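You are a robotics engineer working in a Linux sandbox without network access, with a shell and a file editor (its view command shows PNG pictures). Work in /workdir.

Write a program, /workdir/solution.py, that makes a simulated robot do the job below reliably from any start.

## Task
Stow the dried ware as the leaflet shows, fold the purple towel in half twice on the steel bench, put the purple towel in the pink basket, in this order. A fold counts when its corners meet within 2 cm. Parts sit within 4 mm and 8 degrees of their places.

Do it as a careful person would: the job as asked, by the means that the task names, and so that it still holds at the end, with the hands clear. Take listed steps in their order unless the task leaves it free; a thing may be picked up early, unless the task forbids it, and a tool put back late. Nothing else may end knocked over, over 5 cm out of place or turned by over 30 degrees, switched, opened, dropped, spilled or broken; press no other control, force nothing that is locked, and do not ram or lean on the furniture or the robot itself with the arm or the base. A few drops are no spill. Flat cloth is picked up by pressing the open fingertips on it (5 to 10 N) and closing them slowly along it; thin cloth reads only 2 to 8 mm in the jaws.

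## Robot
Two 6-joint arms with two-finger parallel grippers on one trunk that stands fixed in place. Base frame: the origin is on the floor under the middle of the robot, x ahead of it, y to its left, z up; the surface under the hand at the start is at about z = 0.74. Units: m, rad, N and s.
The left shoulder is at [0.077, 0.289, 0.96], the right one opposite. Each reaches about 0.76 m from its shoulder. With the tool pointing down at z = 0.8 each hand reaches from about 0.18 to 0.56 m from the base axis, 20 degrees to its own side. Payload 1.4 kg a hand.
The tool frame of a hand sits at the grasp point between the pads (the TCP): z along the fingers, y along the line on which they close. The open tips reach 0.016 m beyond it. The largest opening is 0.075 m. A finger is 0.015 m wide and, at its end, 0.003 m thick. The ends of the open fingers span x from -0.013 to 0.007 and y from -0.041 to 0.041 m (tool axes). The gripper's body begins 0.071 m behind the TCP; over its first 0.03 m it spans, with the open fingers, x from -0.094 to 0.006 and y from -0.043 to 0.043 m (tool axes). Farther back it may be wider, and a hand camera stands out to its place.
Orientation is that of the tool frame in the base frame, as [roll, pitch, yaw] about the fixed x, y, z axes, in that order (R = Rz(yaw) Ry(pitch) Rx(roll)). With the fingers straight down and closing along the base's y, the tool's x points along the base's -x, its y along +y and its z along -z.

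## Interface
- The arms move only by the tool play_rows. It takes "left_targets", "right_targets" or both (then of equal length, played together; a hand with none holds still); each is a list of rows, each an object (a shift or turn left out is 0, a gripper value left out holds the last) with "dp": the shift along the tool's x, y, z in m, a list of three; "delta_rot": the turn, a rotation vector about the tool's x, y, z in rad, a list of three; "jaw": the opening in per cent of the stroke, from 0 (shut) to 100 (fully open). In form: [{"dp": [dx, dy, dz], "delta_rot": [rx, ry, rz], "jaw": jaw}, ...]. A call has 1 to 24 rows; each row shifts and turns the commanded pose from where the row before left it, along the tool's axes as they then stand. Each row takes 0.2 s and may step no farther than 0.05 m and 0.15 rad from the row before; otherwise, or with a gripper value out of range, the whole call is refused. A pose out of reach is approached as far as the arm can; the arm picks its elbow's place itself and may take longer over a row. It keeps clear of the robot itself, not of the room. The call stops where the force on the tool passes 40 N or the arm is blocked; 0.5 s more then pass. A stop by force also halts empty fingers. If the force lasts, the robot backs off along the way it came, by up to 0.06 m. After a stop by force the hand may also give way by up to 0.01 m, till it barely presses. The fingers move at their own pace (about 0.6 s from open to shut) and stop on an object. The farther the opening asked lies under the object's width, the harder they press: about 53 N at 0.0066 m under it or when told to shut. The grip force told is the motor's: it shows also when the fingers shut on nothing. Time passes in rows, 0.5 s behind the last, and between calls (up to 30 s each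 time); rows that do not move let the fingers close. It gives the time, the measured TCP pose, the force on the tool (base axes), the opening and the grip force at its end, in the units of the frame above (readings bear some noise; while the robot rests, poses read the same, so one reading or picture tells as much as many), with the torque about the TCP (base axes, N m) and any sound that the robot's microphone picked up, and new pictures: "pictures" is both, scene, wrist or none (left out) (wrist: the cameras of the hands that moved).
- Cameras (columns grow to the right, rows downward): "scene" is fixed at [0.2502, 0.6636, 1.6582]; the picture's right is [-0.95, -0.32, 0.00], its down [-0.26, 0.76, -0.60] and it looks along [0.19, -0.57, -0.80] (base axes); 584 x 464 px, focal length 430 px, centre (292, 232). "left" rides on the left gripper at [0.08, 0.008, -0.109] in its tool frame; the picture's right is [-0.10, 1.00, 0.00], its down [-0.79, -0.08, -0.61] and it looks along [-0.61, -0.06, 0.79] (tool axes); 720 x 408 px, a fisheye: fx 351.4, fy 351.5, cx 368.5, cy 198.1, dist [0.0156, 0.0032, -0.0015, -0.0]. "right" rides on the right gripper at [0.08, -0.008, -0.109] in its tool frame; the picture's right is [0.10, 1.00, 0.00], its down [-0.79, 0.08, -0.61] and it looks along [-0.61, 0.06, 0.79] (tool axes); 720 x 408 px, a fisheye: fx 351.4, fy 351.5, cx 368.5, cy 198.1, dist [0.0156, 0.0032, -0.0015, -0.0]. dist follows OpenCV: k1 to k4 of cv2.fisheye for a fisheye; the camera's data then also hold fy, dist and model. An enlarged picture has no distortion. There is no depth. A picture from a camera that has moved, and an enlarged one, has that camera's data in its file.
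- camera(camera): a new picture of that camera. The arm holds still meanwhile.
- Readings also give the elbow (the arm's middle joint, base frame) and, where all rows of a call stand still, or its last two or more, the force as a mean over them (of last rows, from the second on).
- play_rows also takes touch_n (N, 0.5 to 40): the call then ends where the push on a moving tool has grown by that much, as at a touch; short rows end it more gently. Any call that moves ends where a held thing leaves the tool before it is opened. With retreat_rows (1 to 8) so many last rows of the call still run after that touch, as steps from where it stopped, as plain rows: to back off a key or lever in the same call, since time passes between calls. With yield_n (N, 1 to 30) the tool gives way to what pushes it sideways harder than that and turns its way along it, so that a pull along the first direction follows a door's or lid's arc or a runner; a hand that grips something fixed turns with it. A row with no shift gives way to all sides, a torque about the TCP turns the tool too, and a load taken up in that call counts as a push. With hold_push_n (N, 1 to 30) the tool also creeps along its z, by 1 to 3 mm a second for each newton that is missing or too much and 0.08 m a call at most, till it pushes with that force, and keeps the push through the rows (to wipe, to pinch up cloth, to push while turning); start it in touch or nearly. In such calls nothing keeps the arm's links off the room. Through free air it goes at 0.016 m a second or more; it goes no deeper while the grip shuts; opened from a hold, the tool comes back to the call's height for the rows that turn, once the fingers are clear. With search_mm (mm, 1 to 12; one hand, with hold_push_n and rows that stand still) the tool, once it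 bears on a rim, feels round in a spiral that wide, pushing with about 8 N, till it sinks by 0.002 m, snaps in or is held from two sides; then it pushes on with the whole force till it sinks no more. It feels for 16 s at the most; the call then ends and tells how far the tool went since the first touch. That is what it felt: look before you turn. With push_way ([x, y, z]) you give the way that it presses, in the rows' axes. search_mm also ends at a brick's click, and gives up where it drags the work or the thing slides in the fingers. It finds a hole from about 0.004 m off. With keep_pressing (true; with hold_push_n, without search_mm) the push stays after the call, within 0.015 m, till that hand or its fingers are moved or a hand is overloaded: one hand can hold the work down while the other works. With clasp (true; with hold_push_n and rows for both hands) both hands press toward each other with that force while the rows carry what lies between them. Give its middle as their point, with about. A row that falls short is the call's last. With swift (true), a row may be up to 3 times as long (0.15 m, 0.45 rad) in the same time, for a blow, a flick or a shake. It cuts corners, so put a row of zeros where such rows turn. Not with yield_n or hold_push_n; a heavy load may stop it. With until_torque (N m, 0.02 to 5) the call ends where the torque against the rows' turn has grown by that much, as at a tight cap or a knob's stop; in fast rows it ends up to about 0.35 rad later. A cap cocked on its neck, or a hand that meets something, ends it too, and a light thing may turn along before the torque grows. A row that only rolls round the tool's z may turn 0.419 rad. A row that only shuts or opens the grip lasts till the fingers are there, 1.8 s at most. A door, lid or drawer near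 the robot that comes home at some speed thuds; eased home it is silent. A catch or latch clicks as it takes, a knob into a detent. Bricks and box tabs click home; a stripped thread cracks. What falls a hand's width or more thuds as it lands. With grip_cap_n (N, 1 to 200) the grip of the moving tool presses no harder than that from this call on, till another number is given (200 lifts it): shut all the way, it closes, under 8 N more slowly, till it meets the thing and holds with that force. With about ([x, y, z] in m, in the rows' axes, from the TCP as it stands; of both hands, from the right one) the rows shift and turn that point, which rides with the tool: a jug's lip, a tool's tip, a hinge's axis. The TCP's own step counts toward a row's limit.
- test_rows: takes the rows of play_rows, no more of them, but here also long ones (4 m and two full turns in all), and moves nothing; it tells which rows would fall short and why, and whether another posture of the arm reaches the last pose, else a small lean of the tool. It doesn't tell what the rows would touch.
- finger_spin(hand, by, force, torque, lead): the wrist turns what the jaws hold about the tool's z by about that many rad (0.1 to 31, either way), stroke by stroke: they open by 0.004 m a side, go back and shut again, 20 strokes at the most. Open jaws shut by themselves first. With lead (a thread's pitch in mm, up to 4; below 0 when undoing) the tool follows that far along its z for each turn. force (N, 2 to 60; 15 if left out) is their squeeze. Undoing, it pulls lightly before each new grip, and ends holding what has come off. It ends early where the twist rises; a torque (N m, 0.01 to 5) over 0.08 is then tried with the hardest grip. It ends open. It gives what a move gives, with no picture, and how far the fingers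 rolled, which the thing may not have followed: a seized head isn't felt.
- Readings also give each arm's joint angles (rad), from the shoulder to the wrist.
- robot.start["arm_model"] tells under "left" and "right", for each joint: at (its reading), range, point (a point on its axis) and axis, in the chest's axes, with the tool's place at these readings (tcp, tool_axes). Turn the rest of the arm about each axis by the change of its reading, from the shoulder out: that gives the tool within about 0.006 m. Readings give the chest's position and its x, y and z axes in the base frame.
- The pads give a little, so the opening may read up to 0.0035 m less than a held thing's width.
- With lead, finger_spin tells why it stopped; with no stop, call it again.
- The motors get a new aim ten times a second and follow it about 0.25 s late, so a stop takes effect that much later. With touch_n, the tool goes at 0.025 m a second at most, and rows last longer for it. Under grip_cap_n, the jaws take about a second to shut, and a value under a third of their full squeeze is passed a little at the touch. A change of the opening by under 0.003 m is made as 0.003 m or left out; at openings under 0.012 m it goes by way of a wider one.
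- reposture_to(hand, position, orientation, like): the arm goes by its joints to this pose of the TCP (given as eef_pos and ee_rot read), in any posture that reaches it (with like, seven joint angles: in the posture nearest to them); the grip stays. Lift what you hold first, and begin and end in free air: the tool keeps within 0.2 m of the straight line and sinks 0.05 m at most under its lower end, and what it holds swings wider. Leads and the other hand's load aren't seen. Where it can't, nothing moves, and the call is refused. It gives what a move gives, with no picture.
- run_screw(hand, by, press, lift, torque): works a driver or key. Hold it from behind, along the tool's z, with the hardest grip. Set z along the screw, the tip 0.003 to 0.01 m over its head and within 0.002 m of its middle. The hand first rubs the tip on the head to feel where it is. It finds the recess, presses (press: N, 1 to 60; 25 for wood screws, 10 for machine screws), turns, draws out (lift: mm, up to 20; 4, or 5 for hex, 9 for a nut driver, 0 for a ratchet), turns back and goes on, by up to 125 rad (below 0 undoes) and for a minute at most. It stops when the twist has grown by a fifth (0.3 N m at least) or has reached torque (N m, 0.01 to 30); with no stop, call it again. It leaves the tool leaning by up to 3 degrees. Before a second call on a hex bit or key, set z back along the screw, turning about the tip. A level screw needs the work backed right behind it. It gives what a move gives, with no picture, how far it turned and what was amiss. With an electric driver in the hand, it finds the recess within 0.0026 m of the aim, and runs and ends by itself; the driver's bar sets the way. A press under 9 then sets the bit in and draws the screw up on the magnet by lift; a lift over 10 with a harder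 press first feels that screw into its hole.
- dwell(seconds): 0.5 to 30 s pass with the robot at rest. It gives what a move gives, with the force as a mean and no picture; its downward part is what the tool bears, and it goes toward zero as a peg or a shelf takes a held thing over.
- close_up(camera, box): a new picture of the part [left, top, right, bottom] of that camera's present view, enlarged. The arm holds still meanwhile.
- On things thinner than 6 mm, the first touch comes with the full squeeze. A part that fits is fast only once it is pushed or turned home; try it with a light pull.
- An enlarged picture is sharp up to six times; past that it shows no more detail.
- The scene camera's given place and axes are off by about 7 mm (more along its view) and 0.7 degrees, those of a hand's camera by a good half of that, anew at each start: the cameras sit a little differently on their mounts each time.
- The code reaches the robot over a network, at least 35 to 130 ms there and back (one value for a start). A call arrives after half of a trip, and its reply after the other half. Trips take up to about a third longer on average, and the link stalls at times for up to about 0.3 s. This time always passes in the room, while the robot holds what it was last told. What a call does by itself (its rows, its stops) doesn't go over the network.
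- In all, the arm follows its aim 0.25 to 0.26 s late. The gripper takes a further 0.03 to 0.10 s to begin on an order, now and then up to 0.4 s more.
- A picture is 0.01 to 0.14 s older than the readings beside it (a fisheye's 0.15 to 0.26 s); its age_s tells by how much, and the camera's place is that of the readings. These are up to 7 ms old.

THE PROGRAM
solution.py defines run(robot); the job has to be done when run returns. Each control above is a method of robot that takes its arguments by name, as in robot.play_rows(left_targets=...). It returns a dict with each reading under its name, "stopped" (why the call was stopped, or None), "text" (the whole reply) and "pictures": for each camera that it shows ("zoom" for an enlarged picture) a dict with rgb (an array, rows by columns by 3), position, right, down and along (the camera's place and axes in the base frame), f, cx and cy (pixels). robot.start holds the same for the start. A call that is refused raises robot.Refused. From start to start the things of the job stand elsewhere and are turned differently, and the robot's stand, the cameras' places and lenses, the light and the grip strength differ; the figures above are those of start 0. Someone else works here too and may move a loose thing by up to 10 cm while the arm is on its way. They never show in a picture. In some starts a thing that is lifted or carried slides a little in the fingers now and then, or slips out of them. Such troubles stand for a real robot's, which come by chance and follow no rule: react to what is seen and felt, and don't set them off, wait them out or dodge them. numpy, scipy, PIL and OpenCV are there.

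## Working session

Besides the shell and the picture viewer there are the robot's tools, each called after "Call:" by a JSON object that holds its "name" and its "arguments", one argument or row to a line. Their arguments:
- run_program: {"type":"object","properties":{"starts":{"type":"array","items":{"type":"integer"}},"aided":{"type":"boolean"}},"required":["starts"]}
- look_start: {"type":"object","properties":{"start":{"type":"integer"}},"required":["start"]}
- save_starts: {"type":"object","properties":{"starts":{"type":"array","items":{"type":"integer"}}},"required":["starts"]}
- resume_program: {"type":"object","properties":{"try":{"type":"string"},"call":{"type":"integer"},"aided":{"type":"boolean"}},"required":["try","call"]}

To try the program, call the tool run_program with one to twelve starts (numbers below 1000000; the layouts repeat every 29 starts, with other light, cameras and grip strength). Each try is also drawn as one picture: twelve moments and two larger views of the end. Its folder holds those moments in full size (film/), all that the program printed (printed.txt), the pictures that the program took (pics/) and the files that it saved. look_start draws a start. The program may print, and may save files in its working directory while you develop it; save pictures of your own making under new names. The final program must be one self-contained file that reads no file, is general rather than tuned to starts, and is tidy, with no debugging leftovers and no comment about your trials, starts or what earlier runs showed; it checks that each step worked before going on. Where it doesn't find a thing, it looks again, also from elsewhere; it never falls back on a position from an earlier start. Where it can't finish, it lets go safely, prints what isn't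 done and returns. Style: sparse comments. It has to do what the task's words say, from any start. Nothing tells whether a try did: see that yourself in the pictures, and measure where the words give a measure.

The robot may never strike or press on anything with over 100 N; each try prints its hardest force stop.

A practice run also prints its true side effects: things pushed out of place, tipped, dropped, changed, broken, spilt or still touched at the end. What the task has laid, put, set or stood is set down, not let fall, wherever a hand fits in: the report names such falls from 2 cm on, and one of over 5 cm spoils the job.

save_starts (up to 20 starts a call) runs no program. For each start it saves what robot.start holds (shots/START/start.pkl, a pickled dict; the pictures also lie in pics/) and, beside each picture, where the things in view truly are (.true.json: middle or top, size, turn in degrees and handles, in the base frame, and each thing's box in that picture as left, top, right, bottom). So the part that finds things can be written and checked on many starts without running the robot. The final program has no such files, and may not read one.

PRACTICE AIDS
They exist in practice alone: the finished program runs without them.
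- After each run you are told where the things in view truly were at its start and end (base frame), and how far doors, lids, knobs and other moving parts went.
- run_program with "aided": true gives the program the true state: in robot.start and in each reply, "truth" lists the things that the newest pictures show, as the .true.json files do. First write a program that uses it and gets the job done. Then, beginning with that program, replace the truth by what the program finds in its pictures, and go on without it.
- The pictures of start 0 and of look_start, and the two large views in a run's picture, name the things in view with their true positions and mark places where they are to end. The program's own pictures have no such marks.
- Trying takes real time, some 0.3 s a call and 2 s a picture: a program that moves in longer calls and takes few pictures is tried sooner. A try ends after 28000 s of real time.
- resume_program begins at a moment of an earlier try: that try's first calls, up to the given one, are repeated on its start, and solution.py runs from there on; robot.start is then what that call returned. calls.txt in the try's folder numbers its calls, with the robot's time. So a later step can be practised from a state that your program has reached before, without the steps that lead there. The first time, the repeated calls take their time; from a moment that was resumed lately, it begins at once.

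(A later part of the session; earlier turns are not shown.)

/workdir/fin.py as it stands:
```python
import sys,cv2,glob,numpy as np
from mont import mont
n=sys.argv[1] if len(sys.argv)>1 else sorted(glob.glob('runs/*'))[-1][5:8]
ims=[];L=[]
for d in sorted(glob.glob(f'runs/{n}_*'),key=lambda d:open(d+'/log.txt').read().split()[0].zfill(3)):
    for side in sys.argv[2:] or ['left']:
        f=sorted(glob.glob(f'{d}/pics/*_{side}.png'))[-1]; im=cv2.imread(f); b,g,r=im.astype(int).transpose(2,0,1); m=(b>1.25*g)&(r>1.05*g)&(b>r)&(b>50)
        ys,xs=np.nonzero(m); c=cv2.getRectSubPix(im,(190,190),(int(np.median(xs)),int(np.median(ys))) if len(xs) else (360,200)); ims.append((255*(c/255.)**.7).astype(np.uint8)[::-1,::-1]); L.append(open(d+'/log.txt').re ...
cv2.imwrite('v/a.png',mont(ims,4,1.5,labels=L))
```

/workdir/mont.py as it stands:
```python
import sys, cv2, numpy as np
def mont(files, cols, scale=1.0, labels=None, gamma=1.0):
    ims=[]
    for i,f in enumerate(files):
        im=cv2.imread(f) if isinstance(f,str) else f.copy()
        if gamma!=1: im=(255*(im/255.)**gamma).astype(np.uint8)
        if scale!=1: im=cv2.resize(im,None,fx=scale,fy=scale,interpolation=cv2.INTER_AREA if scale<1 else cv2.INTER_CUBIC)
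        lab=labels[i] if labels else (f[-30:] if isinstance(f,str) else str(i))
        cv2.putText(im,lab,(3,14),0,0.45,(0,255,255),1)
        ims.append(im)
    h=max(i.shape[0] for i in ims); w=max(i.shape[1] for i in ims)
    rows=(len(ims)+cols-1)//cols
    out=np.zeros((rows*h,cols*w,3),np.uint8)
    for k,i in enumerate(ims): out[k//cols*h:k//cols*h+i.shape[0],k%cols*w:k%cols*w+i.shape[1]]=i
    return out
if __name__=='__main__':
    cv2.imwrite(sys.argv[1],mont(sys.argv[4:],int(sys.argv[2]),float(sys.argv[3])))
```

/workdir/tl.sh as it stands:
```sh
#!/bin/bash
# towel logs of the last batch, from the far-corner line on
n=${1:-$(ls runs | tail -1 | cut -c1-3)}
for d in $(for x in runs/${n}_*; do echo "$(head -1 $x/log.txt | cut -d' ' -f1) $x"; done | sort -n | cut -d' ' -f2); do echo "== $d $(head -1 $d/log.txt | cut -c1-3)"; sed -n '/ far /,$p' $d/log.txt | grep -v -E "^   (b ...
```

Call:
{"name": "run_program", "arguments": {
  "starts": [25,0,2,4,6,9,1,10],
  "aided": true
}}

```text
start 25: the program ran to its end; ended at 146 s after 77 calls; force stops 0; side effects: none; picture: runs/042_start25/film.png
truly, at the start (base frame, m): ware stand middle [0.645, -0.131, 0.881], turned -90.0 degrees; large nesting basin middle [0.472, -0.582, 0.773], turned -90.0 degrees; small nesting basin middle [0.315, -0.445, 0.77], turned -90.0 degrees; blue-rimmed rice bowl middle [0.4, 0.26, 0.771], turned -90.0 degrees; blue-rimmed rice bowl middle [0.289, 0.361, 0.771], turned -90.0 degrees; blue-rimmed rice bowl middle [0.289, 0.159, 0.771], turned -90.0 degrees; blue-rimmed rice bowl middle [0.511, 0.361, 0.771], turned -90.0 degrees; blue-rimmed rice bowl middle [0.511, 0.159, 0.771], turned -90.0 degrees; blue-rimmed rice bowl middle [0.29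, -0.618, 0.771], turned -90.0 degrees; short ladle middle [0.629, -0.52, 0.753], turned -90.0 degrees; short ladle middle [0.685, -0.56, 0.753], turned 90.0 degrees; short ladle middle [0.741, -0.52, 0.753], turned -90.0 degrees; purple towel middle [0.362, -0.138, 0.755], its own corners [[0.415, -0.178, 0.741], [0.387, -0.082, 0.741], [0.278, -0.046, 0.742], [0.32, -0.294, 0.745]], 45% lying open; steel bench top [0.62, -0.33, 0.74], turned -90.0 degrees; ware basket top [0.671, 0.234, 0.744], turned -90.0 degrees; blue draining tray middle [0.4, -0.52, 0.745], turned -90.0 degrees
truly, at the end (base frame, m): ware stand middle [0.645, -0.131, 0.881], turned -90.0 degrees; large nesting basin middle [0.472, -0.582, 0.773], turned -90.0 degrees; small nesting basin middle [0.315, -0.445, 0.77], turned -90.0 degrees; blue-rimmed rice bowl middle [0.4, 0.26, 0.771], turned -90.0 degrees; blue-rimmed rice bowl middle [0.289, 0.361, 0.771], turned -90.0 degrees; blue-rimmed rice bowl middle [0.289, 0.159, 0.771], turned -90.0 degrees; blue-rimmed rice bowl middle [0.511, 0.361, 0.771], turned -90.0 degrees; blue-rimmed rice bowl middle [0.511, 0.159, 0.771], turned -90.0 degrees; blue-rimmed rice bowl middle [0.29, -0.618, 0.771], turned -90.0 degrees; short ladle middle [0.629, -0.52, 0.753], turned -90.0 degrees; short ladle middle [0.685, -0.56, 0.753], turned 90.0 degrees; short ladle middle [0.741, -0.52, 0.753], turned -90.0 degrees; purple towel middle [0.372, -0.052, 0.75], its own corners [[0.443, 0.007, 0.742], [0.446, -0.009, 0.751], [0.452, -0.006, 0.748], [0.447, 0.007, 0.749]], 26% lying open; steel bench top [0.62, -0.33, 0.74], turned -90.0 degrees; ware basket top [0.671, 0.234, 0.744], turned -90.0 degrees; blue draining tray middle [0.4, 0.26, 0.745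], turned -90.0 degrees

start 0: the program ran to its end; ended at 174 s after 90 calls; force stops 0; side effects: none; picture: runs/042_start0/film.png
truly, at the start (base frame, m): ware stand middle [0.595, -0.131, 0.881], turned -90.0 degrees; large nesting basin middle [0.422, -0.582, 0.773], turned -90.0 degrees; small nesting basin middle [0.265, -0.445, 0.77], turned -90.0 degrees; blue-rimmed rice bowl middle [0.35, 0.26, 0.771], turned -90.0 degrees; blue-rimmed rice bowl middle [0.239, 0.361, 0.771], turned -90.0 degrees; blue-rimmed rice bowl middle [0.239, 0.159, 0.771], turned -90.0 degrees; blue-rimmed rice bowl middle [0.461, 0.361, 0.771], turned -90.0 degrees; blue-rimmed rice bowl middle [0.461, 0.159, 0.771], turned -90.0 degrees; blue-rimmed rice bowl middle [0.24, -0.618, 0.771], turned -90.0 degrees; short ladle middle [0.579, -0.52, 0.753], turned -90.0 degrees; short ladle middle [0.635, -0.56, 0.753], turned 90.0 degrees; short ladle middle [0.691, -0.52, 0.753], turned -90.0 degrees; purple towel middle [0.312, -0.138, 0.755], its own corners [[0.365, -0.178, 0.741], [0.337, -0.082, 0.741], [0.228, -0.046, 0.742], [0.27, -0.294, 0.745]], 45% lying open; steel bench top [0.57, -0.33, 0.74], turned -90.0 degrees; ware basket top [0.621, 0.234, 0.744], turned -90.0 degrees; blue draining tray middle [0.35, -0.52, 0.745], turned -90.0 degrees
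truly, at the end (base frame, m): ware stand middle [0.595, -0.131, 0.881], turned -90.0 degrees; large nesting basin middle [0.422, -0.582, 0.773], turned -90.0 degrees; small nesting basin middle [0.265, -0.445, 0.77], turned -90.0 degrees; blue-rimmed rice bowl middle [0.35, 0.26, 0.771], turned -90.0 degrees; blue-rimmed rice bowl middle [0.239, 0.361, 0.771], turned -90.0 degrees; blue-rimmed rice bowl middle [0.239, 0.159, 0.771], turned -90.0 degrees; blue-rimmed rice bowl middle [0.461, 0.361, 0.771], turned -90.0 degrees; blue-rimmed rice bowl middle [0.461, 0.159, 0.771], turned -90.0 degrees; blue-rimmed rice bowl middle [0.24, -0.618, 0.771], turned -90.0 degrees; short ladle middle [0.579, -0.52, 0.753], turned -90.0 degrees; short ladle middle [0.635, -0.56, 0.753], turned 90.0 degrees; short ladle middle [0.691, -0.52, 0.753], turned -90.0 degrees; purple towel middle [0.385, -0.044, 0.754], its own corners [[0.452, 0.008, 0.741], [0.443, 0.003, 0.751], [0.448, 0.003, 0.748], [0.451, 0.008, 0.745]], 21% lying open; steel bench top [0.57, -0.33, 0.74], turned -90.0 degrees; ware basket top [0.621, 0.234, 0.744], turned -90.0 degrees; blue draining tray middle [0.35, 0.26, 0.745], turned -90.0 degrees

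start 2: the program ran to its end; ended at 208 s after 108 calls; force stops 0; side effects: none; picture: runs/042_start2/film.png
truly, at the start (base frame, m): ware stand middle [0.595, -0.08, 0.881], turned -90.0 degrees; large nesting basin middle [0.422, -0.532, 0.773], turned -90.0 degrees; small nesting basin middle [0.265, -0.395, 0.77], turned -90.0 degrees; blue-rimmed rice bowl middle [0.35, 0.31, 0.771], turned -90.0 degrees; blue-rimmed rice bowl middle [0.239, 0.411, 0.771], turned -90.0 degrees; blue-rimmed rice bowl middle [0.239, 0.209, 0.771], turned -90.0 degrees; blue-rimmed rice bowl middle [0.461, 0.411, 0.771], turned -90.0 degrees; blue-rimmed rice bowl middle [0.461, 0.209, 0.771], turned -90.0 degrees; blue-rimmed rice bowl middle [0.24, -0.568, 0.771], turned -90.0 degrees; short ladle middle [0.593, -0.46, 0.753], turned -91.0 degrees; short ladle middle [0.649, -0.502, 0.753], turned 89.0 degrees; short ladle middle [0.705, -0.462, 0.753], turned -91.0 degrees; purple towel middle [0.312, -0.087, 0.755], its own corners [[0.365, -0.127, 0.741], [0.337, -0.032, 0.741], [0.228, 0.004, 0.742], [0.27, -0.244, 0.745]], 45% lying open; steel bench top [0.57, -0.28, 0.74], turned -90.0 degrees; ware basket top [0.621, 0.284, 0.744], turned -90.0 degrees; blue draining tray middle [0.35, -0.47, 0.745], turned -90.0 degrees
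truly, at the end (base frame, m): ware stand middle [0.595, -0.08, 0.881], turned -90.0 degrees; large nesting basin middle [0.422, -0.532, 0.773], turned -90.0 degrees; small nesting basin middle [0.265, -0.395, 0.77], turned -90.0 degrees; blue-rimmed rice bowl middle [0.35, 0.31, 0.771], turned -90.0 degrees; blue-rimmed rice bowl middle [0.239, 0.411, 0.771], turned -90.0 degrees; blue-rimmed rice bowl middle [0.239, 0.209, 0.771], turned -90.0 degrees; blue-rimmed rice bowl middle [0.461, 0.411, 0.771], turned -90.0 degrees; blue-rimmed rice bowl middle [0.461, 0.209, 0.771], turned -90.0 degrees; blue-rimmed rice bowl middle [0.24, -0.568, 0.771], turned -90.0 degrees; short ladle middle [0.593, -0.46, 0.753], turned -91.0 degrees; short ladle middle [0.649, -0.502, 0.753], turned 89.0 degrees; short ladle middle [0.705, -0.462, 0.753], turned -91.0 degrees; purple towel middle [0.287, -0.085, 0.748], its own corners [[0.267, -0.181, 0.741], [0.257, -0.152, 0.753], [0.245, -0.172, 0.746], [0.27, -0.184, 0.75]], 28% lying open; steel bench top [0.57, -0.28, 0.74], turned -90.0 degrees; ware basket top [0.621, 0.284, 0.744], turned -90.0 degrees; blue draining tray middle [0.35, -0.47, 0.745], turned -90.0 degrees

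start 4: the program ran to its end; ended at 178 s after 89 calls; force stops 0; side effects: none; picture: runs/042_start4/film.png
truly, at the start (base frame, m): ware stand middle [0.595, -0.181, 0.881], turned -90.0 degrees; large nesting basin middle [0.422, -0.632, 0.773], turned -90.0 degrees; small nesting basin middle [0.265, -0.495, 0.77], turned -90.0 degrees; blue-rimmed rice bowl middle [0.35, 0.21, 0.771], turned -90.0 degrees; blue-rimmed rice bowl middle [0.239, 0.311, 0.771], turned -90.0 degrees; blue-rimmed rice bowl middle [0.239, 0.109, 0.771], turned -90.0 degrees; blue-rimmed rice bowl middle [0.461, 0.311, 0.771], turned -90.0 degrees; blue-rimmed rice bowl middle [0.461, 0.109, 0.771], turned -90.0 degrees; blue-rimmed rice bowl middle [0.24, -0.668, 0.771], turned -90.0 degrees; short ladle middle [0.579, -0.57, 0.753], turned -90.0 degrees; short ladle middle [0.635, -0.61, 0.753], turned 90.0 degrees; short ladle middle [0.691, -0.57, 0.753], turned -90.0 degrees; purple towel middle [0.312, -0.188, 0.755], its own corners [[0.365, -0.228, 0.741], [0.337, -0.132, 0.741], [0.228, -0.096, 0.742], [0.27, -0.344, 0.745]], 45% lying open; steel bench top [0.57, -0.38, 0.74], turned -90.0 degrees; ware basket top [0.642, 0.174, 0.744], turned -92.0 degrees; blue draining tray middle [0.35, -0.57, 0.745], turned -90.0 degrees
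truly, at the end (base frame, m): ware stand middle [0.595, -0.181, 0.881], turned -90.0 degrees; large nesting basin middle [0.422, -0.632, 0.773], turned -90.0 degrees; small nesting basin middle [0.265, -0.495, 0.77], turned -90.0 degrees; blue-rimmed rice bowl middle [0.35, 0.21, 0.771], turned -90.0 degrees; blue-rimmed rice bowl middle [0.239, 0.311, 0.771], turned -90.0 degrees; blue-rimmed rice bowl middle [0.239, 0.109, 0.771], turned -90.0 degrees; blue-rimmed rice bowl middle [0.461, 0.311, 0.771], turned -90.0 degrees; blue-rimmed rice bowl middle [0.461, 0.109, 0.771], turned -90.0 degrees; blue-rimmed rice bowl middle [0.24, -0.668, 0.771], turned -90.0 degrees; short ladle middle [0.579, -0.57, 0.753], turned -90.0 degrees; short ladle middle [0.635, -0.61, 0.753], turned 90.0 degrees; short ladle middle [0.691, -0.57, 0.753], turned -90.0 degrees; purple towel middle [0.379, -0.072, 0.75], its own corners [[0.448, -0.017, 0.741], [0.45, -0.019, 0.754], [0.459, -0.024, 0.748], [0.452, -0.014, 0.747]], 26% lying open; steel bench top [0.57, -0.38, 0.74], turned -90.0 degrees; ware basket top [0.642, 0.174, 0.744], turned -92.0 degrees; blue draining tray middle [0.35, 0.21, 0.745], turned -90.0 degrees

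start 6: the program ran to its end; ended at 183 s after 95 calls; force stops 0; side effects: none; picture: runs/042_start6/film.png
truly, at the start (base frame, m): ware stand middle [0.645, -0.031, 0.881], turned -90.0 degrees; large nesting basin middle [0.472, -0.482, 0.773], turned -90.0 degrees; small nesting basin middle [0.315, -0.345, 0.77], turned -90.0 degrees; blue-rimmed rice bowl middle [0.4, 0.36, 0.771], turned -90.0 degrees; blue-rimmed rice bowl middle [0.289, 0.461, 0.771], turned -90.0 degrees; blue-rimmed rice bowl middle [0.289, 0.259, 0.771], turned -90.0 degrees; blue-rimmed rice bowl middle [0.511, 0.461, 0.771], turned -90.0 degrees; blue-rimmed rice bowl middle [0.511, 0.259, 0.771], turned -90.0 degrees; blue-rimmed rice bowl middle [0.29, -0.518, 0.771], turned -90.0 degrees; short ladle middle [0.648, -0.424, 0.753], turned -87.0 degrees; short ladle middle [0.706, -0.461, 0.753], turned 93.0 degrees; short ladle middle [0.76, -0.417, 0.753], turned -87.0 degrees; purple towel middle [0.362, -0.038, 0.755], its own corners [[0.415, -0.078, 0.741], [0.387, 0.018, 0.741], [0.278, 0.054, 0.742], [0.32, -0.194, 0.745]], 45% lying open; steel bench top [0.62, -0.23, 0.74], turned -90.0 degrees; ware basket top [0.689, 0.322, 0.744], turned -91.0 degrees; blue draining tray middle [0.4, 0.36, 0.745], turned -90.0 degrees
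truly, at the end (base frame, m): ware stand middle [0.645, -0.031, 0.881], turned -90.0 degrees; large nesting basin middle [0.472, -0.482, 0.773], turned -90.0 degrees; small nesting basin middle [0.315, -0.345, 0.77], turned -90.0 degrees; blue-rimmed rice bowl middle [0.4, 0.36, 0.771], turned -90.0 degrees; blue-rimmed rice bowl middle [0.289, 0.461, 0.771], turned -90.0 degrees; blue-rimmed rice bowl middle [0.289, 0.259, 0.771], turned -90.0 degrees; blue-rimmed rice bowl middle [0.511, 0.461, 0.771], turned -90.0 degrees; blue-rimmed rice bowl middle [0.511, 0.259, 0.771], turned -90.0 degrees; blue-rimmed rice bowl middle [0.29, -0.518, 0.771], turned -90.0 degrees; short ladle middle [0.648, -0.424, 0.753], turned -87.0 degrees; short ladle middle [0.706, -0.461, 0.753], turned 93.0 degrees; short ladle middle [0.76, -0.417, 0.753], turned -87.0 degrees; purple towel middle [0.382, -0.051, 0.75], its own corners [[0.458, 0.0, 0.741], [0.45, -0.004, 0.751], [0.458, 0.002, 0.749], [0.46, 0.002, 0.746]], 25% lying open; steel bench top [0.62, -0.23, 0.74], turned -90.0 degrees; ware basket top [0.689, 0.322, 0.744], turned -91.0 degrees; blue draining tray middle [0.4, -0.42, 0.745], turned -90.0 degrees

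start 9: the program ran to its end; ended at 214 s after 104 calls; force stops 0; side effects: none; picture: runs/042_start9/film.png
truly, at the start (base frame, m): ware stand middle [0.645, -0.13, 0.881], turned -90.0 degrees; large nesting basin middle [0.472, -0.582, 0.773], turned -90.0 degrees; small nesting basin middle [0.315, -0.445, 0.77], turned -90.0 degrees; blue-rimmed rice bowl middle [0.4, 0.26, 0.771], turned -90.0 degrees; blue-rimmed rice bowl middle [0.289, 0.361, 0.771], turned -90.0 degrees; blue-rimmed rice bowl middle [0.289, 0.159, 0.771], turned -90.0 degrees; blue-rimmed rice bowl middle [0.511, 0.361, 0.771], turned -90.0 degrees; blue-rimmed rice bowl middle [0.511, 0.159, 0.771], turned -90.0 degrees; blue-rimmed rice bowl middle [0.29, -0.618, 0.771], turned -90.0 degrees; short ladle middle [0.629, -0.519, 0.753], turned -90.0 degrees; short ladle middle [0.685, -0.56, 0.753], turned 90.0 degrees; short ladle middle [0.741, -0.519, 0.753], turned -90.0 degrees; purple towel middle [0.362, -0.137, 0.755], its own corners [[0.415, -0.177, 0.741], [0.387, -0.081, 0.741], [0.278, -0.046, 0.742], [0.32, -0.294, 0.745]], 45% lying open; steel bench top [0.62, -0.33, 0.74], turned -90.0 degrees; ware basket top [0.671, 0.234, 0.744], turned -90.0 degrees; blue draining tray middle [0.4, 0.26, 0.745], turned -90.0 degrees
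truly, at the end (base frame, m): ware stand middle [0.645, -0.13, 0.881], turned -90.0 degrees; large nesting basin middle [0.472, -0.582, 0.773], turned -90.0 degrees; small nesting basin middle [0.315, -0.445, 0.77], turned -90.0 degrees; blue-rimmed rice bowl middle [0.4, 0.26, 0.771], turned -90.0 degrees; blue-rimmed rice bowl middle [0.289, 0.361, 0.771], turned -90.0 degrees; blue-rimmed rice bowl middle [0.289, 0.159, 0.771], turned -90.0 degrees; blue-rimmed rice bowl middle [0.511, 0.361, 0.771], turned -90.0 degrees; blue-rimmed rice bowl middle [0.511, 0.159, 0.771], turned -90.0 degrees; blue-rimmed rice bowl middle [0.29, -0.618, 0.771], turned -90.0 degrees; short ladle middle [0.629, -0.519, 0.753], turned -90.0 degrees; short ladle middle [0.685, -0.56, 0.753], turned 90.0 degrees; short ladle middle [0.741, -0.519, 0.753], turned -90.0 degrees; purple towel middle [0.378, -0.044, 0.75], its own corners [[0.314, -0.015, 0.741], [0.329, 0.019, 0.757], [0.325, 0.026, 0.755], [0.321, 0.035, 0.742]], 26% lying open; steel bench top [0.62, -0.33, 0.74], turned -90.0 degrees; ware basket top [0.671, 0.234, 0.744], turned -90.0 degrees; blue draining tray middle [0.4, 0.26, 0.745], turned -90.0 degrees

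start 1: the program ran to its end; ended at 157 s after 79 calls; force stops 0; side effects: none; picture: runs/042_start1/film.png
truly, at the start (base frame, m): ware stand middle [0.645, -0.081, 0.881], turned -90.0 degrees; large nesting basin middle [0.472, -0.532, 0.773], turned -90.0 degrees; small nesting basin middle [0.315, -0.395, 0.77], turned -90.0 degrees; blue-rimmed rice bowl middle [0.4, 0.31, 0.771], turned -90.0 degrees; blue-rimmed rice bowl middle [0.289, 0.411, 0.771], turned -90.0 degrees; blue-rimmed rice bowl middle [0.289, 0.209, 0.771], turned -90.0 degrees; blue-rimmed rice bowl middle [0.511, 0.411, 0.771], turned -90.0 degrees; blue-rimmed rice bowl middle [0.511, 0.209, 0.771], turned -90.0 degrees; blue-rimmed rice bowl middle [0.29, -0.568, 0.771], turned -90.0 degrees; short ladle middle [0.629, -0.47, 0.753], turned -90.0 degrees; short ladle middle [0.685, -0.51, 0.753], turned 90.0 degrees; short ladle middle [0.741, -0.47, 0.753], turned -90.0 degrees; purple towel middle [0.362, -0.088, 0.755], its own corners [[0.415, -0.128, 0.741], [0.387, -0.032, 0.741], [0.278, 0.004, 0.742], [0.32, -0.244, 0.745]], 45% lying open; steel bench top [0.62, -0.28, 0.74], turned -90.0 degrees; ware basket top [0.685, 0.272, 0.744], turned -93.0 degrees; blue draining tray middle [0.4, -0.47, 0.745], turned -90.0 degrees
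truly, at the end (base frame, m): ware stand middle [0.645, -0.081, 0.881], turned -90.0 degrees; large nesting basin middle [0.472, -0.532, 0.773], turned -90.0 degrees; small nesting basin middle [0.315, -0.395, 0.77], turned -90.0 degrees; blue-rimmed rice bowl middle [0.4, 0.31, 0.771], turned -90.0 degrees; blue-rimmed rice bowl middle [0.289, 0.411, 0.771], turned -90.0 degrees; blue-rimmed rice bowl middle [0.289, 0.209, 0.771], turned -90.0 degrees; blue-rimmed rice bowl middle [0.511, 0.411, 0.771], turned -90.0 degrees; blue-rimmed rice bowl middle [0.511, 0.209, 0.771], turned -90.0 degrees; blue-rimmed rice bowl middle [0.29, -0.568, 0.771], turned -90.0 degrees; short ladle middle [0.629, -0.47, 0.753], turned -90.0 degrees; short ladle middle [0.685, -0.51, 0.753], turned 90.0 degrees; short ladle middle [0.741, -0.47, 0.753], turned -90.0 degrees; purple towel middle [0.388, -0.03, 0.752], its own corners [[0.463, 0.019, 0.742], [0.442, 0.025, 0.751], [0.45, 0.025, 0.749], [0.46, 0.026, 0.746]], 24% lying open; steel bench top [0.62, -0.28, 0.74], turned -90.0 degrees; ware basket top [0.685, 0.272, 0.744], turned -93.0 degrees; blue draining tray middle [0.4, 0.31, 0.745], turned -90.0 degrees

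start 10: the program ran to its end; ended at 169 s after 91 calls; force stops 0; side effects: none; picture: runs/042_start10/film.png
truly, at the start (base frame, m): ware stand middle [0.595, -0.181, 0.881], turned -90.0 degrees; large nesting basin middle [0.422, -0.632, 0.773], turned -90.0 degrees; small nesting basin middle [0.265, -0.495, 0.77], turned -90.0 degrees; blue-rimmed rice bowl middle [0.35, 0.21, 0.771], turned -90.0 degrees; blue-rimmed rice bowl middle [0.239, 0.311, 0.771], turned -90.0 degrees; blue-rimmed rice bowl middle [0.239, 0.109, 0.771], turned -90.0 degrees; blue-rimmed rice bowl middle [0.461, 0.311, 0.771], turned -90.0 degrees; blue-rimmed rice bowl middle [0.461, 0.109, 0.771], turned -90.0 degrees; blue-rimmed rice bowl middle [0.24, -0.668, 0.771], turned -90.0 degrees; short ladle middle [0.579, -0.57, 0.753], turned -90.0 degrees; short ladle middle [0.635, -0.61, 0.753], turned 90.0 degrees; short ladle middle [0.691, -0.57, 0.753], turned -90.0 degrees; purple towel middle [0.312, -0.188, 0.755], its own corners [[0.365, -0.228, 0.741], [0.337, -0.132, 0.741], [0.228, -0.096, 0.742], [0.27, -0.344, 0.745]], 45% lying open; steel bench top [0.57, -0.38, 0.74], turned -90.0 degrees; ware basket top [0.621, 0.184, 0.744], turned -90.0 degrees; blue draining tray middle [0.35, 0.21, 0.745], turned -90.0 degrees
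truly, at the end (base frame, m): ware stand middle [0.595, -0.181, 0.881], turned -90.0 degrees; large nesting basin middle [0.422, -0.632, 0.773], turned -90.0 degrees; small nesting basin middle [0.265, -0.495, 0.77], turned -90.0 degrees; blue-rimmed rice bowl middle [0.35, 0.21, 0.771], turned -90.0 degrees; blue-rimmed rice bowl middle [0.239, 0.311, 0.771], turned -90.0 degrees; blue-rimmed rice bowl middle [0.239, 0.109, 0.771], turned -90.0 degrees; blue-rimmed rice bowl middle [0.461, 0.311, 0.771], turned -90.0 degrees; blue-rimmed rice bowl middle [0.461, 0.109, 0.771], turned -90.0 degrees; blue-rimmed rice bowl middle [0.24, -0.668, 0.771], turned -90.0 degrees; short ladle middle [0.579, -0.57, 0.753], turned -90.0 degrees; short ladle middle [0.635, -0.61, 0.753], turned 90.0 degrees; short ladle middle [0.691, -0.57, 0.753], turned -90.0 degrees; purple towel middle [0.381, -0.043, 0.752], its own corners [[0.444, 0.03, 0.742], [0.438, 0.008, 0.75], [0.442, 0.008, 0.748], [0.442, 0.018, 0.746]], 25% lying open; steel bench top [0.57, -0.38, 0.74], turned -90.0 degrees; ware basket top [0.621, 0.184, 0.744], turned -90.0 degrees; blue draining tray middle [0.35, 0.21, 0.745], turned -90.0 degrees
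```

```bash
cd /workdir; ./tl.sh; python3 fin.py
```

```text
== runs/042_start25 0 {
see 467 -233 2 | 487 35 1 | 489 33 13 | 462 -237 10 top 15 gap 0.0 0.0
 AD(-5 -4 8) BC(2 -2 12)
pinched 475 -217 2 | 497 33 1 | 500 22 11 | 471 -217 10 top 24 gap 0.0 5.8
see 477 -214 2 | 466 -212 11 | 466 -220 9 | 474 -215 6 top 28 gap 0.0 0.0
 AB(-11 2 9) AC(-11 -6 7) AD(-3 -1 4) BC(0 -8 -2) BD(8 -3 -5) CD(8 5 -3)
pinched 458 -224 2 | 451 -221 10 | 450 -230 7 | 457 -225 6 top 42 gap 9.5 0.0
see 446 9 2 | 449 -7 11 | 455 -4 8 | 450 9 9 top 27 gap 0.0 0.0
 AB(3 -16 9) AC(9 -13 6) AD(4 0 7) BC(6 3 -3) BD(1 16 -2) CD(-5 13 1)
== runs/042_start1 1 {
see 448 -230 2 | 449 44 1 | 450 43 14 | 448 -235 10 top 16 gap 0.0 0.0
 AD(0 -5 8) BC(1 -1 13)
pinched 455 -215 2 | 457 31 1 | 462 29 5 | 456 -217 10 top 22 gap 0.0 8.6
see 456 -215 2 | 464 -192 13 | 464 -200 13 | 458 -216 7 top 26 gap 0.0 0.0
 AB(8 23 11) AC(8 15 11) AD(2 -1 5) BC(0 -8 0) BD(-6 -24 -6) CD(-6 -16 -6)
pinched 442 -228 1 | 453 -203 11 | 452 -213 8 | 445 -229 4 top 44 gap 10.2 0.0
see 451 21 2 | 430 27 11 | 438 27 9 | 448 28 6 top 32 gap 0.0 0.0
 AB(-21 6 9) AC(-13 6 7) AD(-3 7 4) BC(8 0 -2) BD(18 1 -5) CD(10 1 -3)
== runs/042_start6 2 {
see 449 -232 2 | 460 41 1 | 472 34 11 | 446 -239 14 top 17 gap 0.0 0.0
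 AD(-3 -7 12) BC(12 -7 10)
pinched 456 -218 2 | 470 33 1 | 481 33 1 | 455 -219 14 top 17 gap 0.0 2.6
N only one layer is in the fingers
see 454 -220 2 | 471 54 1 | 483 50 9 | 453 -221 13 top 15 gap 0.0 0.0
 AD(-1 -1 11) BC(12 -4 8)
pinched 465 -201 2 | 481 44 1 | 489 41 4 | 464 -202 13 top 21 gap 0.0 8.1
see 465 -202 2 | 459 -189 22 | 468 -199 14 | 466 -203 7 top 26 gap 0.0 0.0
 AB(-6 13 20) AC(3 3 12) AD(1 -1 5) BC(9 -10 -8) BD(7 -14 -15) CD(-2 -4 -7)
 play_rows stopped in row 14 (left hand): the held thing left the tool; the commanded pose is now the measured one
pinched 460 -218 1 | 454 -208 11 | 464 -215 10 | 462 -220 7 top 45 gap 9.4 0.0
see 450 -0 1 | 442 -4 11 | 450 2 9 | 452 2 6 top 29 gap 0.0 0.0
 AB(-8 -4 10) AC(0 2 8) AD(2 2 5) BC(8 6 -2) BD(10 6 -5) CD(2 0 -3)
== runs/042_start9 3 {
see 454 -236 2 | 471 35 1 | 475 32 12 | 453 -240 10 top 15 gap 0.0 0.0
 AD(-1 -4 8) BC(4 -3 11)
pinched 464 -215 2 | 482 30 1 | 486 25 6 | 464 -218 10 top 22 gap 0.0 7.6
see 464 -217 2 | 463 -208 16 | 465 -213 12 | 465 -221 6 top 28 gap 0.0 0.0
 AB(-1 9 14) AC(1 4 10) AD(1 -4 4) BC(2 -5 -4) BD(2 -13 -10) CD(0 -8 -6)
pinched 431 -230 1 | 433 -223 10 | 433 -228 7 | 431 -234 4 top 47 gap 11.2 0.0
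N out of reach
see 451 6 2 | 443 6 14 | 449 6 10 | 454 6 7 top 28 gap 0.0 0.0
 AB(-8 0 12) AC(-2 0 8) AD(3 0 5) BC(6 0 -4) BD(11 0 -7) CD(5 0 -3)
 play_rows stopped in row 15 (left hand): the arm was blocked (hand on the other arm); the commanded pose is now the measur
N stopped in row 15 (left hand): the arm was blocked (hand on the other arm); the commanded pose is now the measured one
see 451 6 2 | 443 6 14 | 449 6 10 | 454 6 7 top 28 gap 0.0 0.0
 AB(-8 0 12) AC(-2 0 8) AD(3 0 5) BC(6 0 -4) BD(11 0 -7) CD(5 0 -3)
pinched 452 -13 2 | 444 -25 12 | 450 -13 9 | 455 -14 6 top 36 gap 9.2 0.0
see 306 -17 1 | 321 17 17 | 317 24 15 | 313 33 2 top 30 gap 0.0 0.0
 AB(15 34 16) AC(11 41 14) AD(7 50 1) BC(-4 7 -2) BD(-8 16 -15) CD(-4 9 -13)
== runs/042_start10 4 {
see 401 -247 2 | 428 24 1 | 426 22 12 | 399 -250 11 top 15 gap 0.0 0.0
 AD(-2 -3 9) BC(-2 -2 11)
pinched 408 -232 2 | 434 11 1 | 435 6 11 | 408 -233 10 top 25 gap 0.0 4.8
see 410 -230 2 | 408 -218 11 | 404 -226 10 | 411 -230 6 top 27 gap 0.0 0.0
 AB(-2 12 9) AC(-6 4 8) AD(1 0 4) BC(-4 -8 -1) BD(3 -12 -5) CD(7 -4 -4)
pinched 402 -239 2 | 401 -225 12 | 398 -233 9 | 404 -238 7 top 36 gap 8.9 0.0
see 439 33 2 | 433 11 10 | 437 11 8 | 437 21 6 top 33 gap 0.0 0.0
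 AB(-6 -22 8) AC(-2 -22 6) AD(-2 -12 4) BC(4 0 -2) BD(4 10 -4) CD(0 10 -2)
== runs/042_start0 5 {
see 405 -233 2 | 404 41 1 | 405 41 14 | 405 -237 11 top 15 gap 0.0 0.0
 AD(0 -4 9) BC(1 0 13)
pinched 412 -218 2 | 407 30 1 | 415 20 7 | 413 -218 10 top 22 gap 0.0 6.6
see 412 -217 1 | 411 -206 13 | 410 -215 12 | 415 -218 6 top 27 gap 0.0 0.0
 AB(-1 11 12) AC(-2 2 11) AD(3 -1 5) BC(-1 -9 -1) BD(4 -12 -7) CD(5 -3 -6)
pinched 398 -224 1 | 398 -215 13 | 396 -224 8 | 400 -225 6 top 41 gap 10.9 0.0
see 445 10 1 | 436 5 11 | 441 5 8 | 444 10 5 top 46 gap 0.0 0.0
 AB(-9 -5 10) AC(-4 -5 7) AD(-1 0 4) BC(5 0 -3) BD(8 5 -6) CD(3 5 -3)
== runs/042_start2 6 {
see 434 -230 2 | 431 47 1 | 443 43 11 | 436 -232 11 top 15 gap 0.0 0.0
 AD(2 -2 9) BC(12 -4 10)
pinched 442 -211 2 | 438 39 1 | 446 47 7 | 445 -212 11 top 24 gap 0.0 3.1
N only one layer is in the fingers
see 440 -219 2 | 440 54 1 | 452 57 11 | 443 -219 11 top 16 gap 0.0 0.0
 AD(3 0 9) BC(12 3 10)
pinched 446 -204 2 | 449 35 4 | 449 40 15 | 450 -203 11 top 31 gap 0.0 4.7
see 449 -203 1 | 417 -194 13 | 427 -215 7 | 452 -201 10 top 59 gap 0.0 0.0
 AB(-32 9 12) AC(-22 -12 6) AD(3 2 9) BC(10 -21 -6) BD(35 -7 -3) CD(25 14 3)
 0.3875 -0.1329  0.743 ] [ 0.3159 -0.0914  0.743 ] -53.99028087765265 0.0 right 0 0
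  pressed 451 -204 1 | 418 -193 18 | 429 -216 12 | 455 -203 10 top 59 gap 0.0 74.7
see 305 -190 1 | 294 -160 13 | 283 -180 6 | 308 -193 10 top 57 gap 0.0 0.0
 AB(-11 30 12) AC(-22 10 5) AD(3 -3 9) BC(-11 -20 -7) BD(14 -33 -3) CD(25 -13 4)
 0.3278 -0.0997  0.743 ] [ 0.3012 -0.0903  0.743 ] -77.40114645508368 0.0 left 15 0
  pressed 306 -191 1 | 297 -161 17 | 284 -182 6 | 310 -194 9 top 44 gap 74.7 0.0
see 207 -91 1 | 233 -73 14 | 211 -67 6 | 205 -95 10 top 47 gap 0.0 0.0
 AB(26 18 13) AC(4 24 5) AD(-2 -4 9) BC(-22 6 -8) BD(-28 -22 -4) CD(-6 -28 4)
 0.3016 -0.0884  0.743 ] [ 0.2964 -0.0922  0.743 ] 77.12600546590416 0.0 left -135 0
  pressed 207 -91 1 | 236 -72 20 | 211 -67 10 | 205 -94 10 top 45 gap 75.0 0.0
 towel could not be folded , 1.0]]
== runs/042_start4 7 {
see 407 -244 2 | 425 28 1 | 427 24 14 | 407 -249 10 top 16 gap 0.0 0.0
 AD(0 -5 8) BC(2 -4 13)
pinched 411 -232 2 | 430 10 1 | 438 14 11 | 411 -233 10 top 25 gap 0.0 4.6
see 412 -229 2 | 408 -219 22 | 408 -232 13 | 414 -231 6 top 27 gap 0.0 0.0
 AB(-4 10 20) AC(-4 -3 11) AD(2 -2 4) BC(0 -13 -9) BD(6 -12 -16) CD(6 1 -7)
pinched 397 -239 1 | 397 -230 11 | 394 -243 8 | 398 -241 6 top 40 gap 11.1 0.0
see 444 -10 1 | 446 -12 14 | 455 -17 8 | 448 -7 7 top 26 gap 0.0 0.0
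 AB(2 -2 13) AC(11 -7 7) AD(4 3 6) BC(9 -5 -6) BD(2 5 -7) CD(-7 10 -1)
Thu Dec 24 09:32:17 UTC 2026
```

View /workdir/v/a.png

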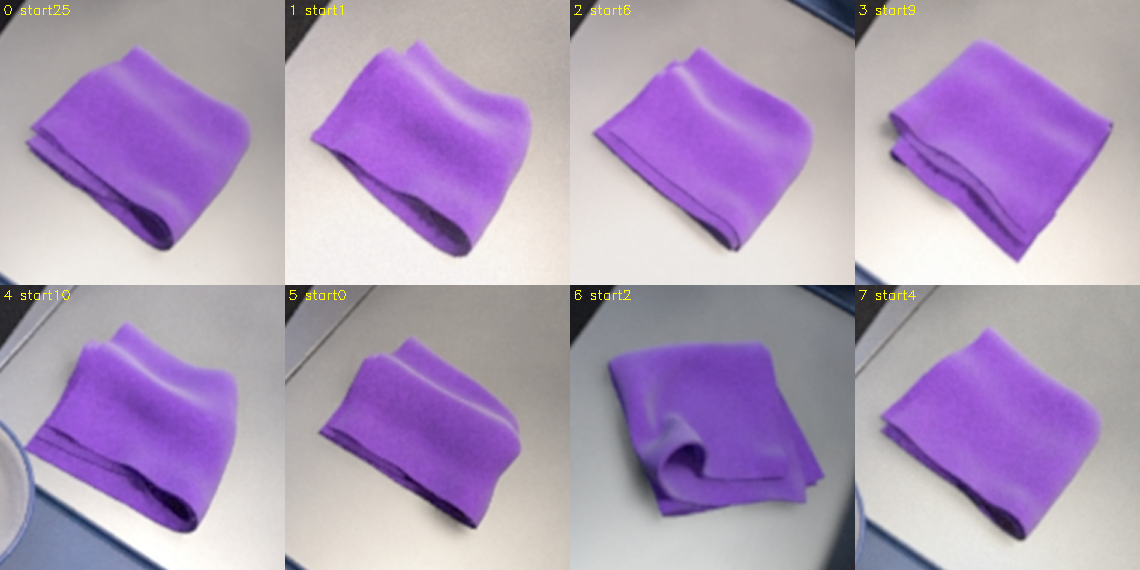

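```bash
cd /workdir; for s in 25 1 9 10 0 4; do echo == $s; sed -n '/fold2/,$p' runs/042_start$s/log.txt | grep -v -E "GAPS|^wall" | sed -e 's/ open 0\.[0-9]*//' | head -16| cut -c1-130; done
```

```text
== 25
   fold2 [0.49   0.0332 0.743 ] [ 0.4669 -0.235   0.743 ] -4.649559021081449 0
   hover [ 2.4 -2.7  9. ]
  90.8 pinched 475 -217 2 | 497 33 1 | 500 22 11 | 471 -217 10 top 24 gap 0.0 5.8
   pleat 0.038640378990061425
   pleat 0.039933825184605004
  98.0   carried 476 -215 2 | 457 -151 14 | 462 -178 25 | 472 -216 10 top 58 gap 0.0 5.4
 101.3   opened 477 -214 2 | 463 -201 42 | 462 -209 42 | 473 -215 10 top 43 gap 0.0 39.6
 108.5 see 477 -214 2 | 466 -212 11 | 466 -220 9 | 474 -215 6 top 28 gap 0.0 0.0
   box [ 0.4098 -0.1461  0.74  ] 176 0.1446877121925354 0.13517513871192932 fill 0.939
   stow [ 0.4098 -0.1461  0.748 ] -93.78758239763718 38 0 0.043405699420274
 125.4 pinched 458 -224 2 | 451 -221 10 | 450 -230 7 | 457 -225 6 top 42 gap 9.5 0.0
 135.2   carried 435 -12 1 | 436 -20 10 | 443 -19 6 | 436 -7 7 top 47 gap 9.0 0.0
 145.4 see 446 9 2 | 449 -7 11 | 455 -4 8 | 450 9 9 top 27 gap 0.0 0.0
   box [ 0.3771 -0.0503  0.74  ] 76 0.1452730894088745 0.14088872075080872 fill 0.899
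== 1
   fold2 [0.4524 0.04   0.743 ] [ 0.451  -0.2343  0.743 ] -0.2311630249921321 0
   hover [2.  1.5 9. ]
  98.8 pinched 455 -215 2 | 457 31 1 | 462 29 5 | 456 -217 10 top 22 gap 0.0 8.6
   pleat 0.04009890745321101
   pleat 0.041273561309163126
 106.1   carried 456 -214 2 | 434 -142 16 | 446 -159 20 | 457 -216 8 top 46 gap 0.0 5.6
 110.0   opened 455 -215 2 | 459 -187 32 | 460 -193 35 | 456 -216 9 top 36 gap 0.0 40.3
 117.3 see 456 -215 2 | 464 -192 13 | 464 -200 13 | 458 -216 7 top 26 gap 0.0 0.0
   box [ 0.3953 -0.1479  0.74  ] 179 0.14427125453948975 0.1373889148235321 fill 0.963
   stow [ 0.3953 -0.1479  0.748 ] -90.62172698992546 36 0 0
 135.4 pinched 442 -228 1 | 453 -203 11 | 452 -213 8 | 445 -229 4 top 44 gap 10.2 0.0
 145.3   carried 449 -20 1 | 427 -7 13 | 434 -8 10 | 446 -8 7 top 46 gap 9.2 0.0
 156.2 see 451 21 2 | 430 27 11 | 438 27 9 | 448 28 6 top 32 gap 0.0 0.0
   box [ 0.3792 -0.0306  0.74  ] 177 0.1428953856229782 0.1305217444896698 fill 0.899
== 9
   fold2 [0.4756 0.0319 0.743 ] [ 0.4544 -0.2391  0.743 ] -4.396476745691077 0
   hover [ 0.2 -1.6  9. ]
  99.6 pinched 464 -215 2 | 482 30 1 | 486 25 6 | 464 -218 10 top 22 gap 0.0 7.6
   pleat 0.037483571186372716
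   pleat 0.04127766702164842
 107.1   carried 464 -216 2 | 453 -154 14 | 455 -168 24 | 464 -220 8 top 46 gap 0.0 4.4
 110.7   opened 464 -216 2 | 460 -196 43 | 462 -201 43 | 464 -220 9 top 43 gap 0.0 39.6
 118.2 see 464 -217 2 | 463 -208 16 | 465 -213 12 | 465 -221 6 top 28 gap 0.0 0.0
   box [ 0.4015 -0.1482  0.74  ] 175 0.14167439937591553 0.13468165695667267 fill 0.955
   stow [ 0.4015 -0.1482  0.748 ] -94.8576736451947 36 0 0
 135.4 pinched 431 -230 1 | 433 -223 10 | 433 -228 7 | 431 -234 4 top 47 gap 11.2 0.0
 145.4   carried 445 -37 3 | 438 -35 11 | 443 -35 8 | 448 -38 6 top 46 gap 10.8 0.0
   AGAIN out of reach
 150.4   opened 454 -27 2 | 448 -23 11 | 453 -26 8 | 458 -28 5 top 52 gap 39.2 0.0
 156.1 see 451 6 2 | 443 6 14 | 449 6 10 | 454 6 7 top 28 gap 0.0 0.0
   box [ 0.3807 -0.0375  0.74  ] 86 0.16813702881336212 0.14188377559185028 fill 0.810
== 10
   fold2 [0.4272 0.0223 0.743 ] [ 0.4021 -0.2499  0.743 ] -5.388236999596337 0
   hover [ 0.  -2.8  9. ]
 107.2 pinched 408 -232 2 | 434 11 1 | 435 6 11 | 408 -233 10 top 25 gap 0.0 4.8
   pleat 0.04233572707993122
   pleat 0.04038216946788048
 114.4   carried 409 -229 2 | 401 -173 20 | 406 -184 19 | 410 -230 8 top 59 gap 0.0 4.4
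 117.7   opened 410 -230 2 | 405 -210 37 | 401 -220 36 | 410 -230 9 top 37 gap 0.0 40.3
 125.2 see 410 -230 2 | 408 -218 11 | 404 -226 10 | 411 -230 6 top 27 gap 0.0 0.0
   box [ 0.3483 -0.1608  0.74  ] 175 0.14263539016246796 0.13699126243591309 fill 0.957
   stow [ 0.3483 -0.1608  0.748 ] -95.4509277345496 36 0 0
 147.7 pinched 402 -239 2 | 401 -225 12 | 398 -233 9 | 404 -238 7 top 36 gap 8.9 0.0
 157.4   carried 431 3 2 | 420 -15 12 | 425 -16 8 | 427 -8 7 top 41 gap 8.5 0.0
 168.1 see 439 33 2 | 433 11 10 | 437 11 8 | 437 21 6 top 33 gap 0.0 0.0
   box [ 0.378  -0.0459  0.74  ] 95 0.14512194693088531 0.13893602788448334 fill 0.886
== 0
   fold2 [0.4067 0.0396 0.743 ] [ 0.4061 -0.235   0.743 ] -0.46775054940594574 0
   hover [1.3 0.6 9. ]
 115.8 pinched 412 -218 2 | 407 30 1 | 415 20 7 | 413 -218 10 top 22 gap 0.0 6.6
   pleat 0.03968316242739009
   pleat 0.03981405119446313
 123.3   carried 412 -217 2 | 390 -152 17 | 400 -167 22 | 414 -217 8 top 49 gap 0.0 4.7
 126.7   opened 412 -217 2 | 407 -198 38 | 405 -206 41 | 414 -218 9 top 42 gap 0.0 39.4
 134.0 see 412 -217 1 | 411 -206 13 | 410 -215 12 | 415 -218 6 top 27 gap 0.0 0.0
   box [ 0.3461 -0.1487  0.74  ] 178 0.1411866545677185 0.13682661950588226 fill 0.957
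   stow [ 0.3461 -0.1487  0.748 ] -91.71636962908454 36 0 0.05256640087183956
 152.3 pinched 398 -224 1 | 398 -215 13 | 396 -224 8 | 400 -225 6 top 41 gap 10.9 0.0
 162.0   carried 431 -7 1 | 422 -11 12 | 426 -13 9 | 430 -7 6 top 47 gap 10.5 0.0
 173.1 see 445 10 1 | 436 5 11 | 441 5 8 | 444 10 5 top 46 gap 0.0 0.0
   box [ 0.3795 -0.0536  0.74  ] 0 0.13888046145439148 0.12498608231544495 fill 0.838
== 4
   fold2 [0.4267 0.0258 0.743 ] [ 0.41   -0.2492  0.743 ] -3.5894927979379885 0
   hover [ 4.  -5.6  9. ]
 110.7 pinched 411 -232 2 | 430 10 1 | 438 14 11 | 411 -233 10 top 25 gap 0.0 4.6
   pleat 0.038436945912744186
   pleat 0.03634896966329554
 118.3   carried 412 -228 2 | 388 -166 19 | 408 -186 20 | 413 -230 8 top 53 gap 0.0 3.8
 121.7   opened 412 -229 2 | 402 -188 51 | 403 -204 54 | 413 -231 8 top 54 gap 0.0 40.0
 129.0 see 412 -229 2 | 408 -219 22 | 408 -232 13 | 414 -231 6 top 27 gap 0.0 0.0
   box [ 0.3519 -0.1608  0.74  ] 175 0.14024777710437775 0.13510356843471527 fill 0.955
   stow [ 0.3519 -0.1608  0.748 ] -94.85534667986263 34 0 0
 155.0 pinched 397 -239 1 | 397 -230 11 | 394 -243 8 | 398 -241 6 top 40 gap 11.1 0.0
 164.9   carried 426 -19 1 | 429 -17 10 | 438 -22 7 | 429 -15 5 top 48 gap 10.5 0.0
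 177.4 see 444 -10 1 | 446 -12 14 | 455 -17 8 | 448 -7 7 top 26 gap 0.0 0.0
   box [ 0.378  -0.0684  0.74  ] 174 0.14379805326461792 0.12817811965942383 fill 0.919
```

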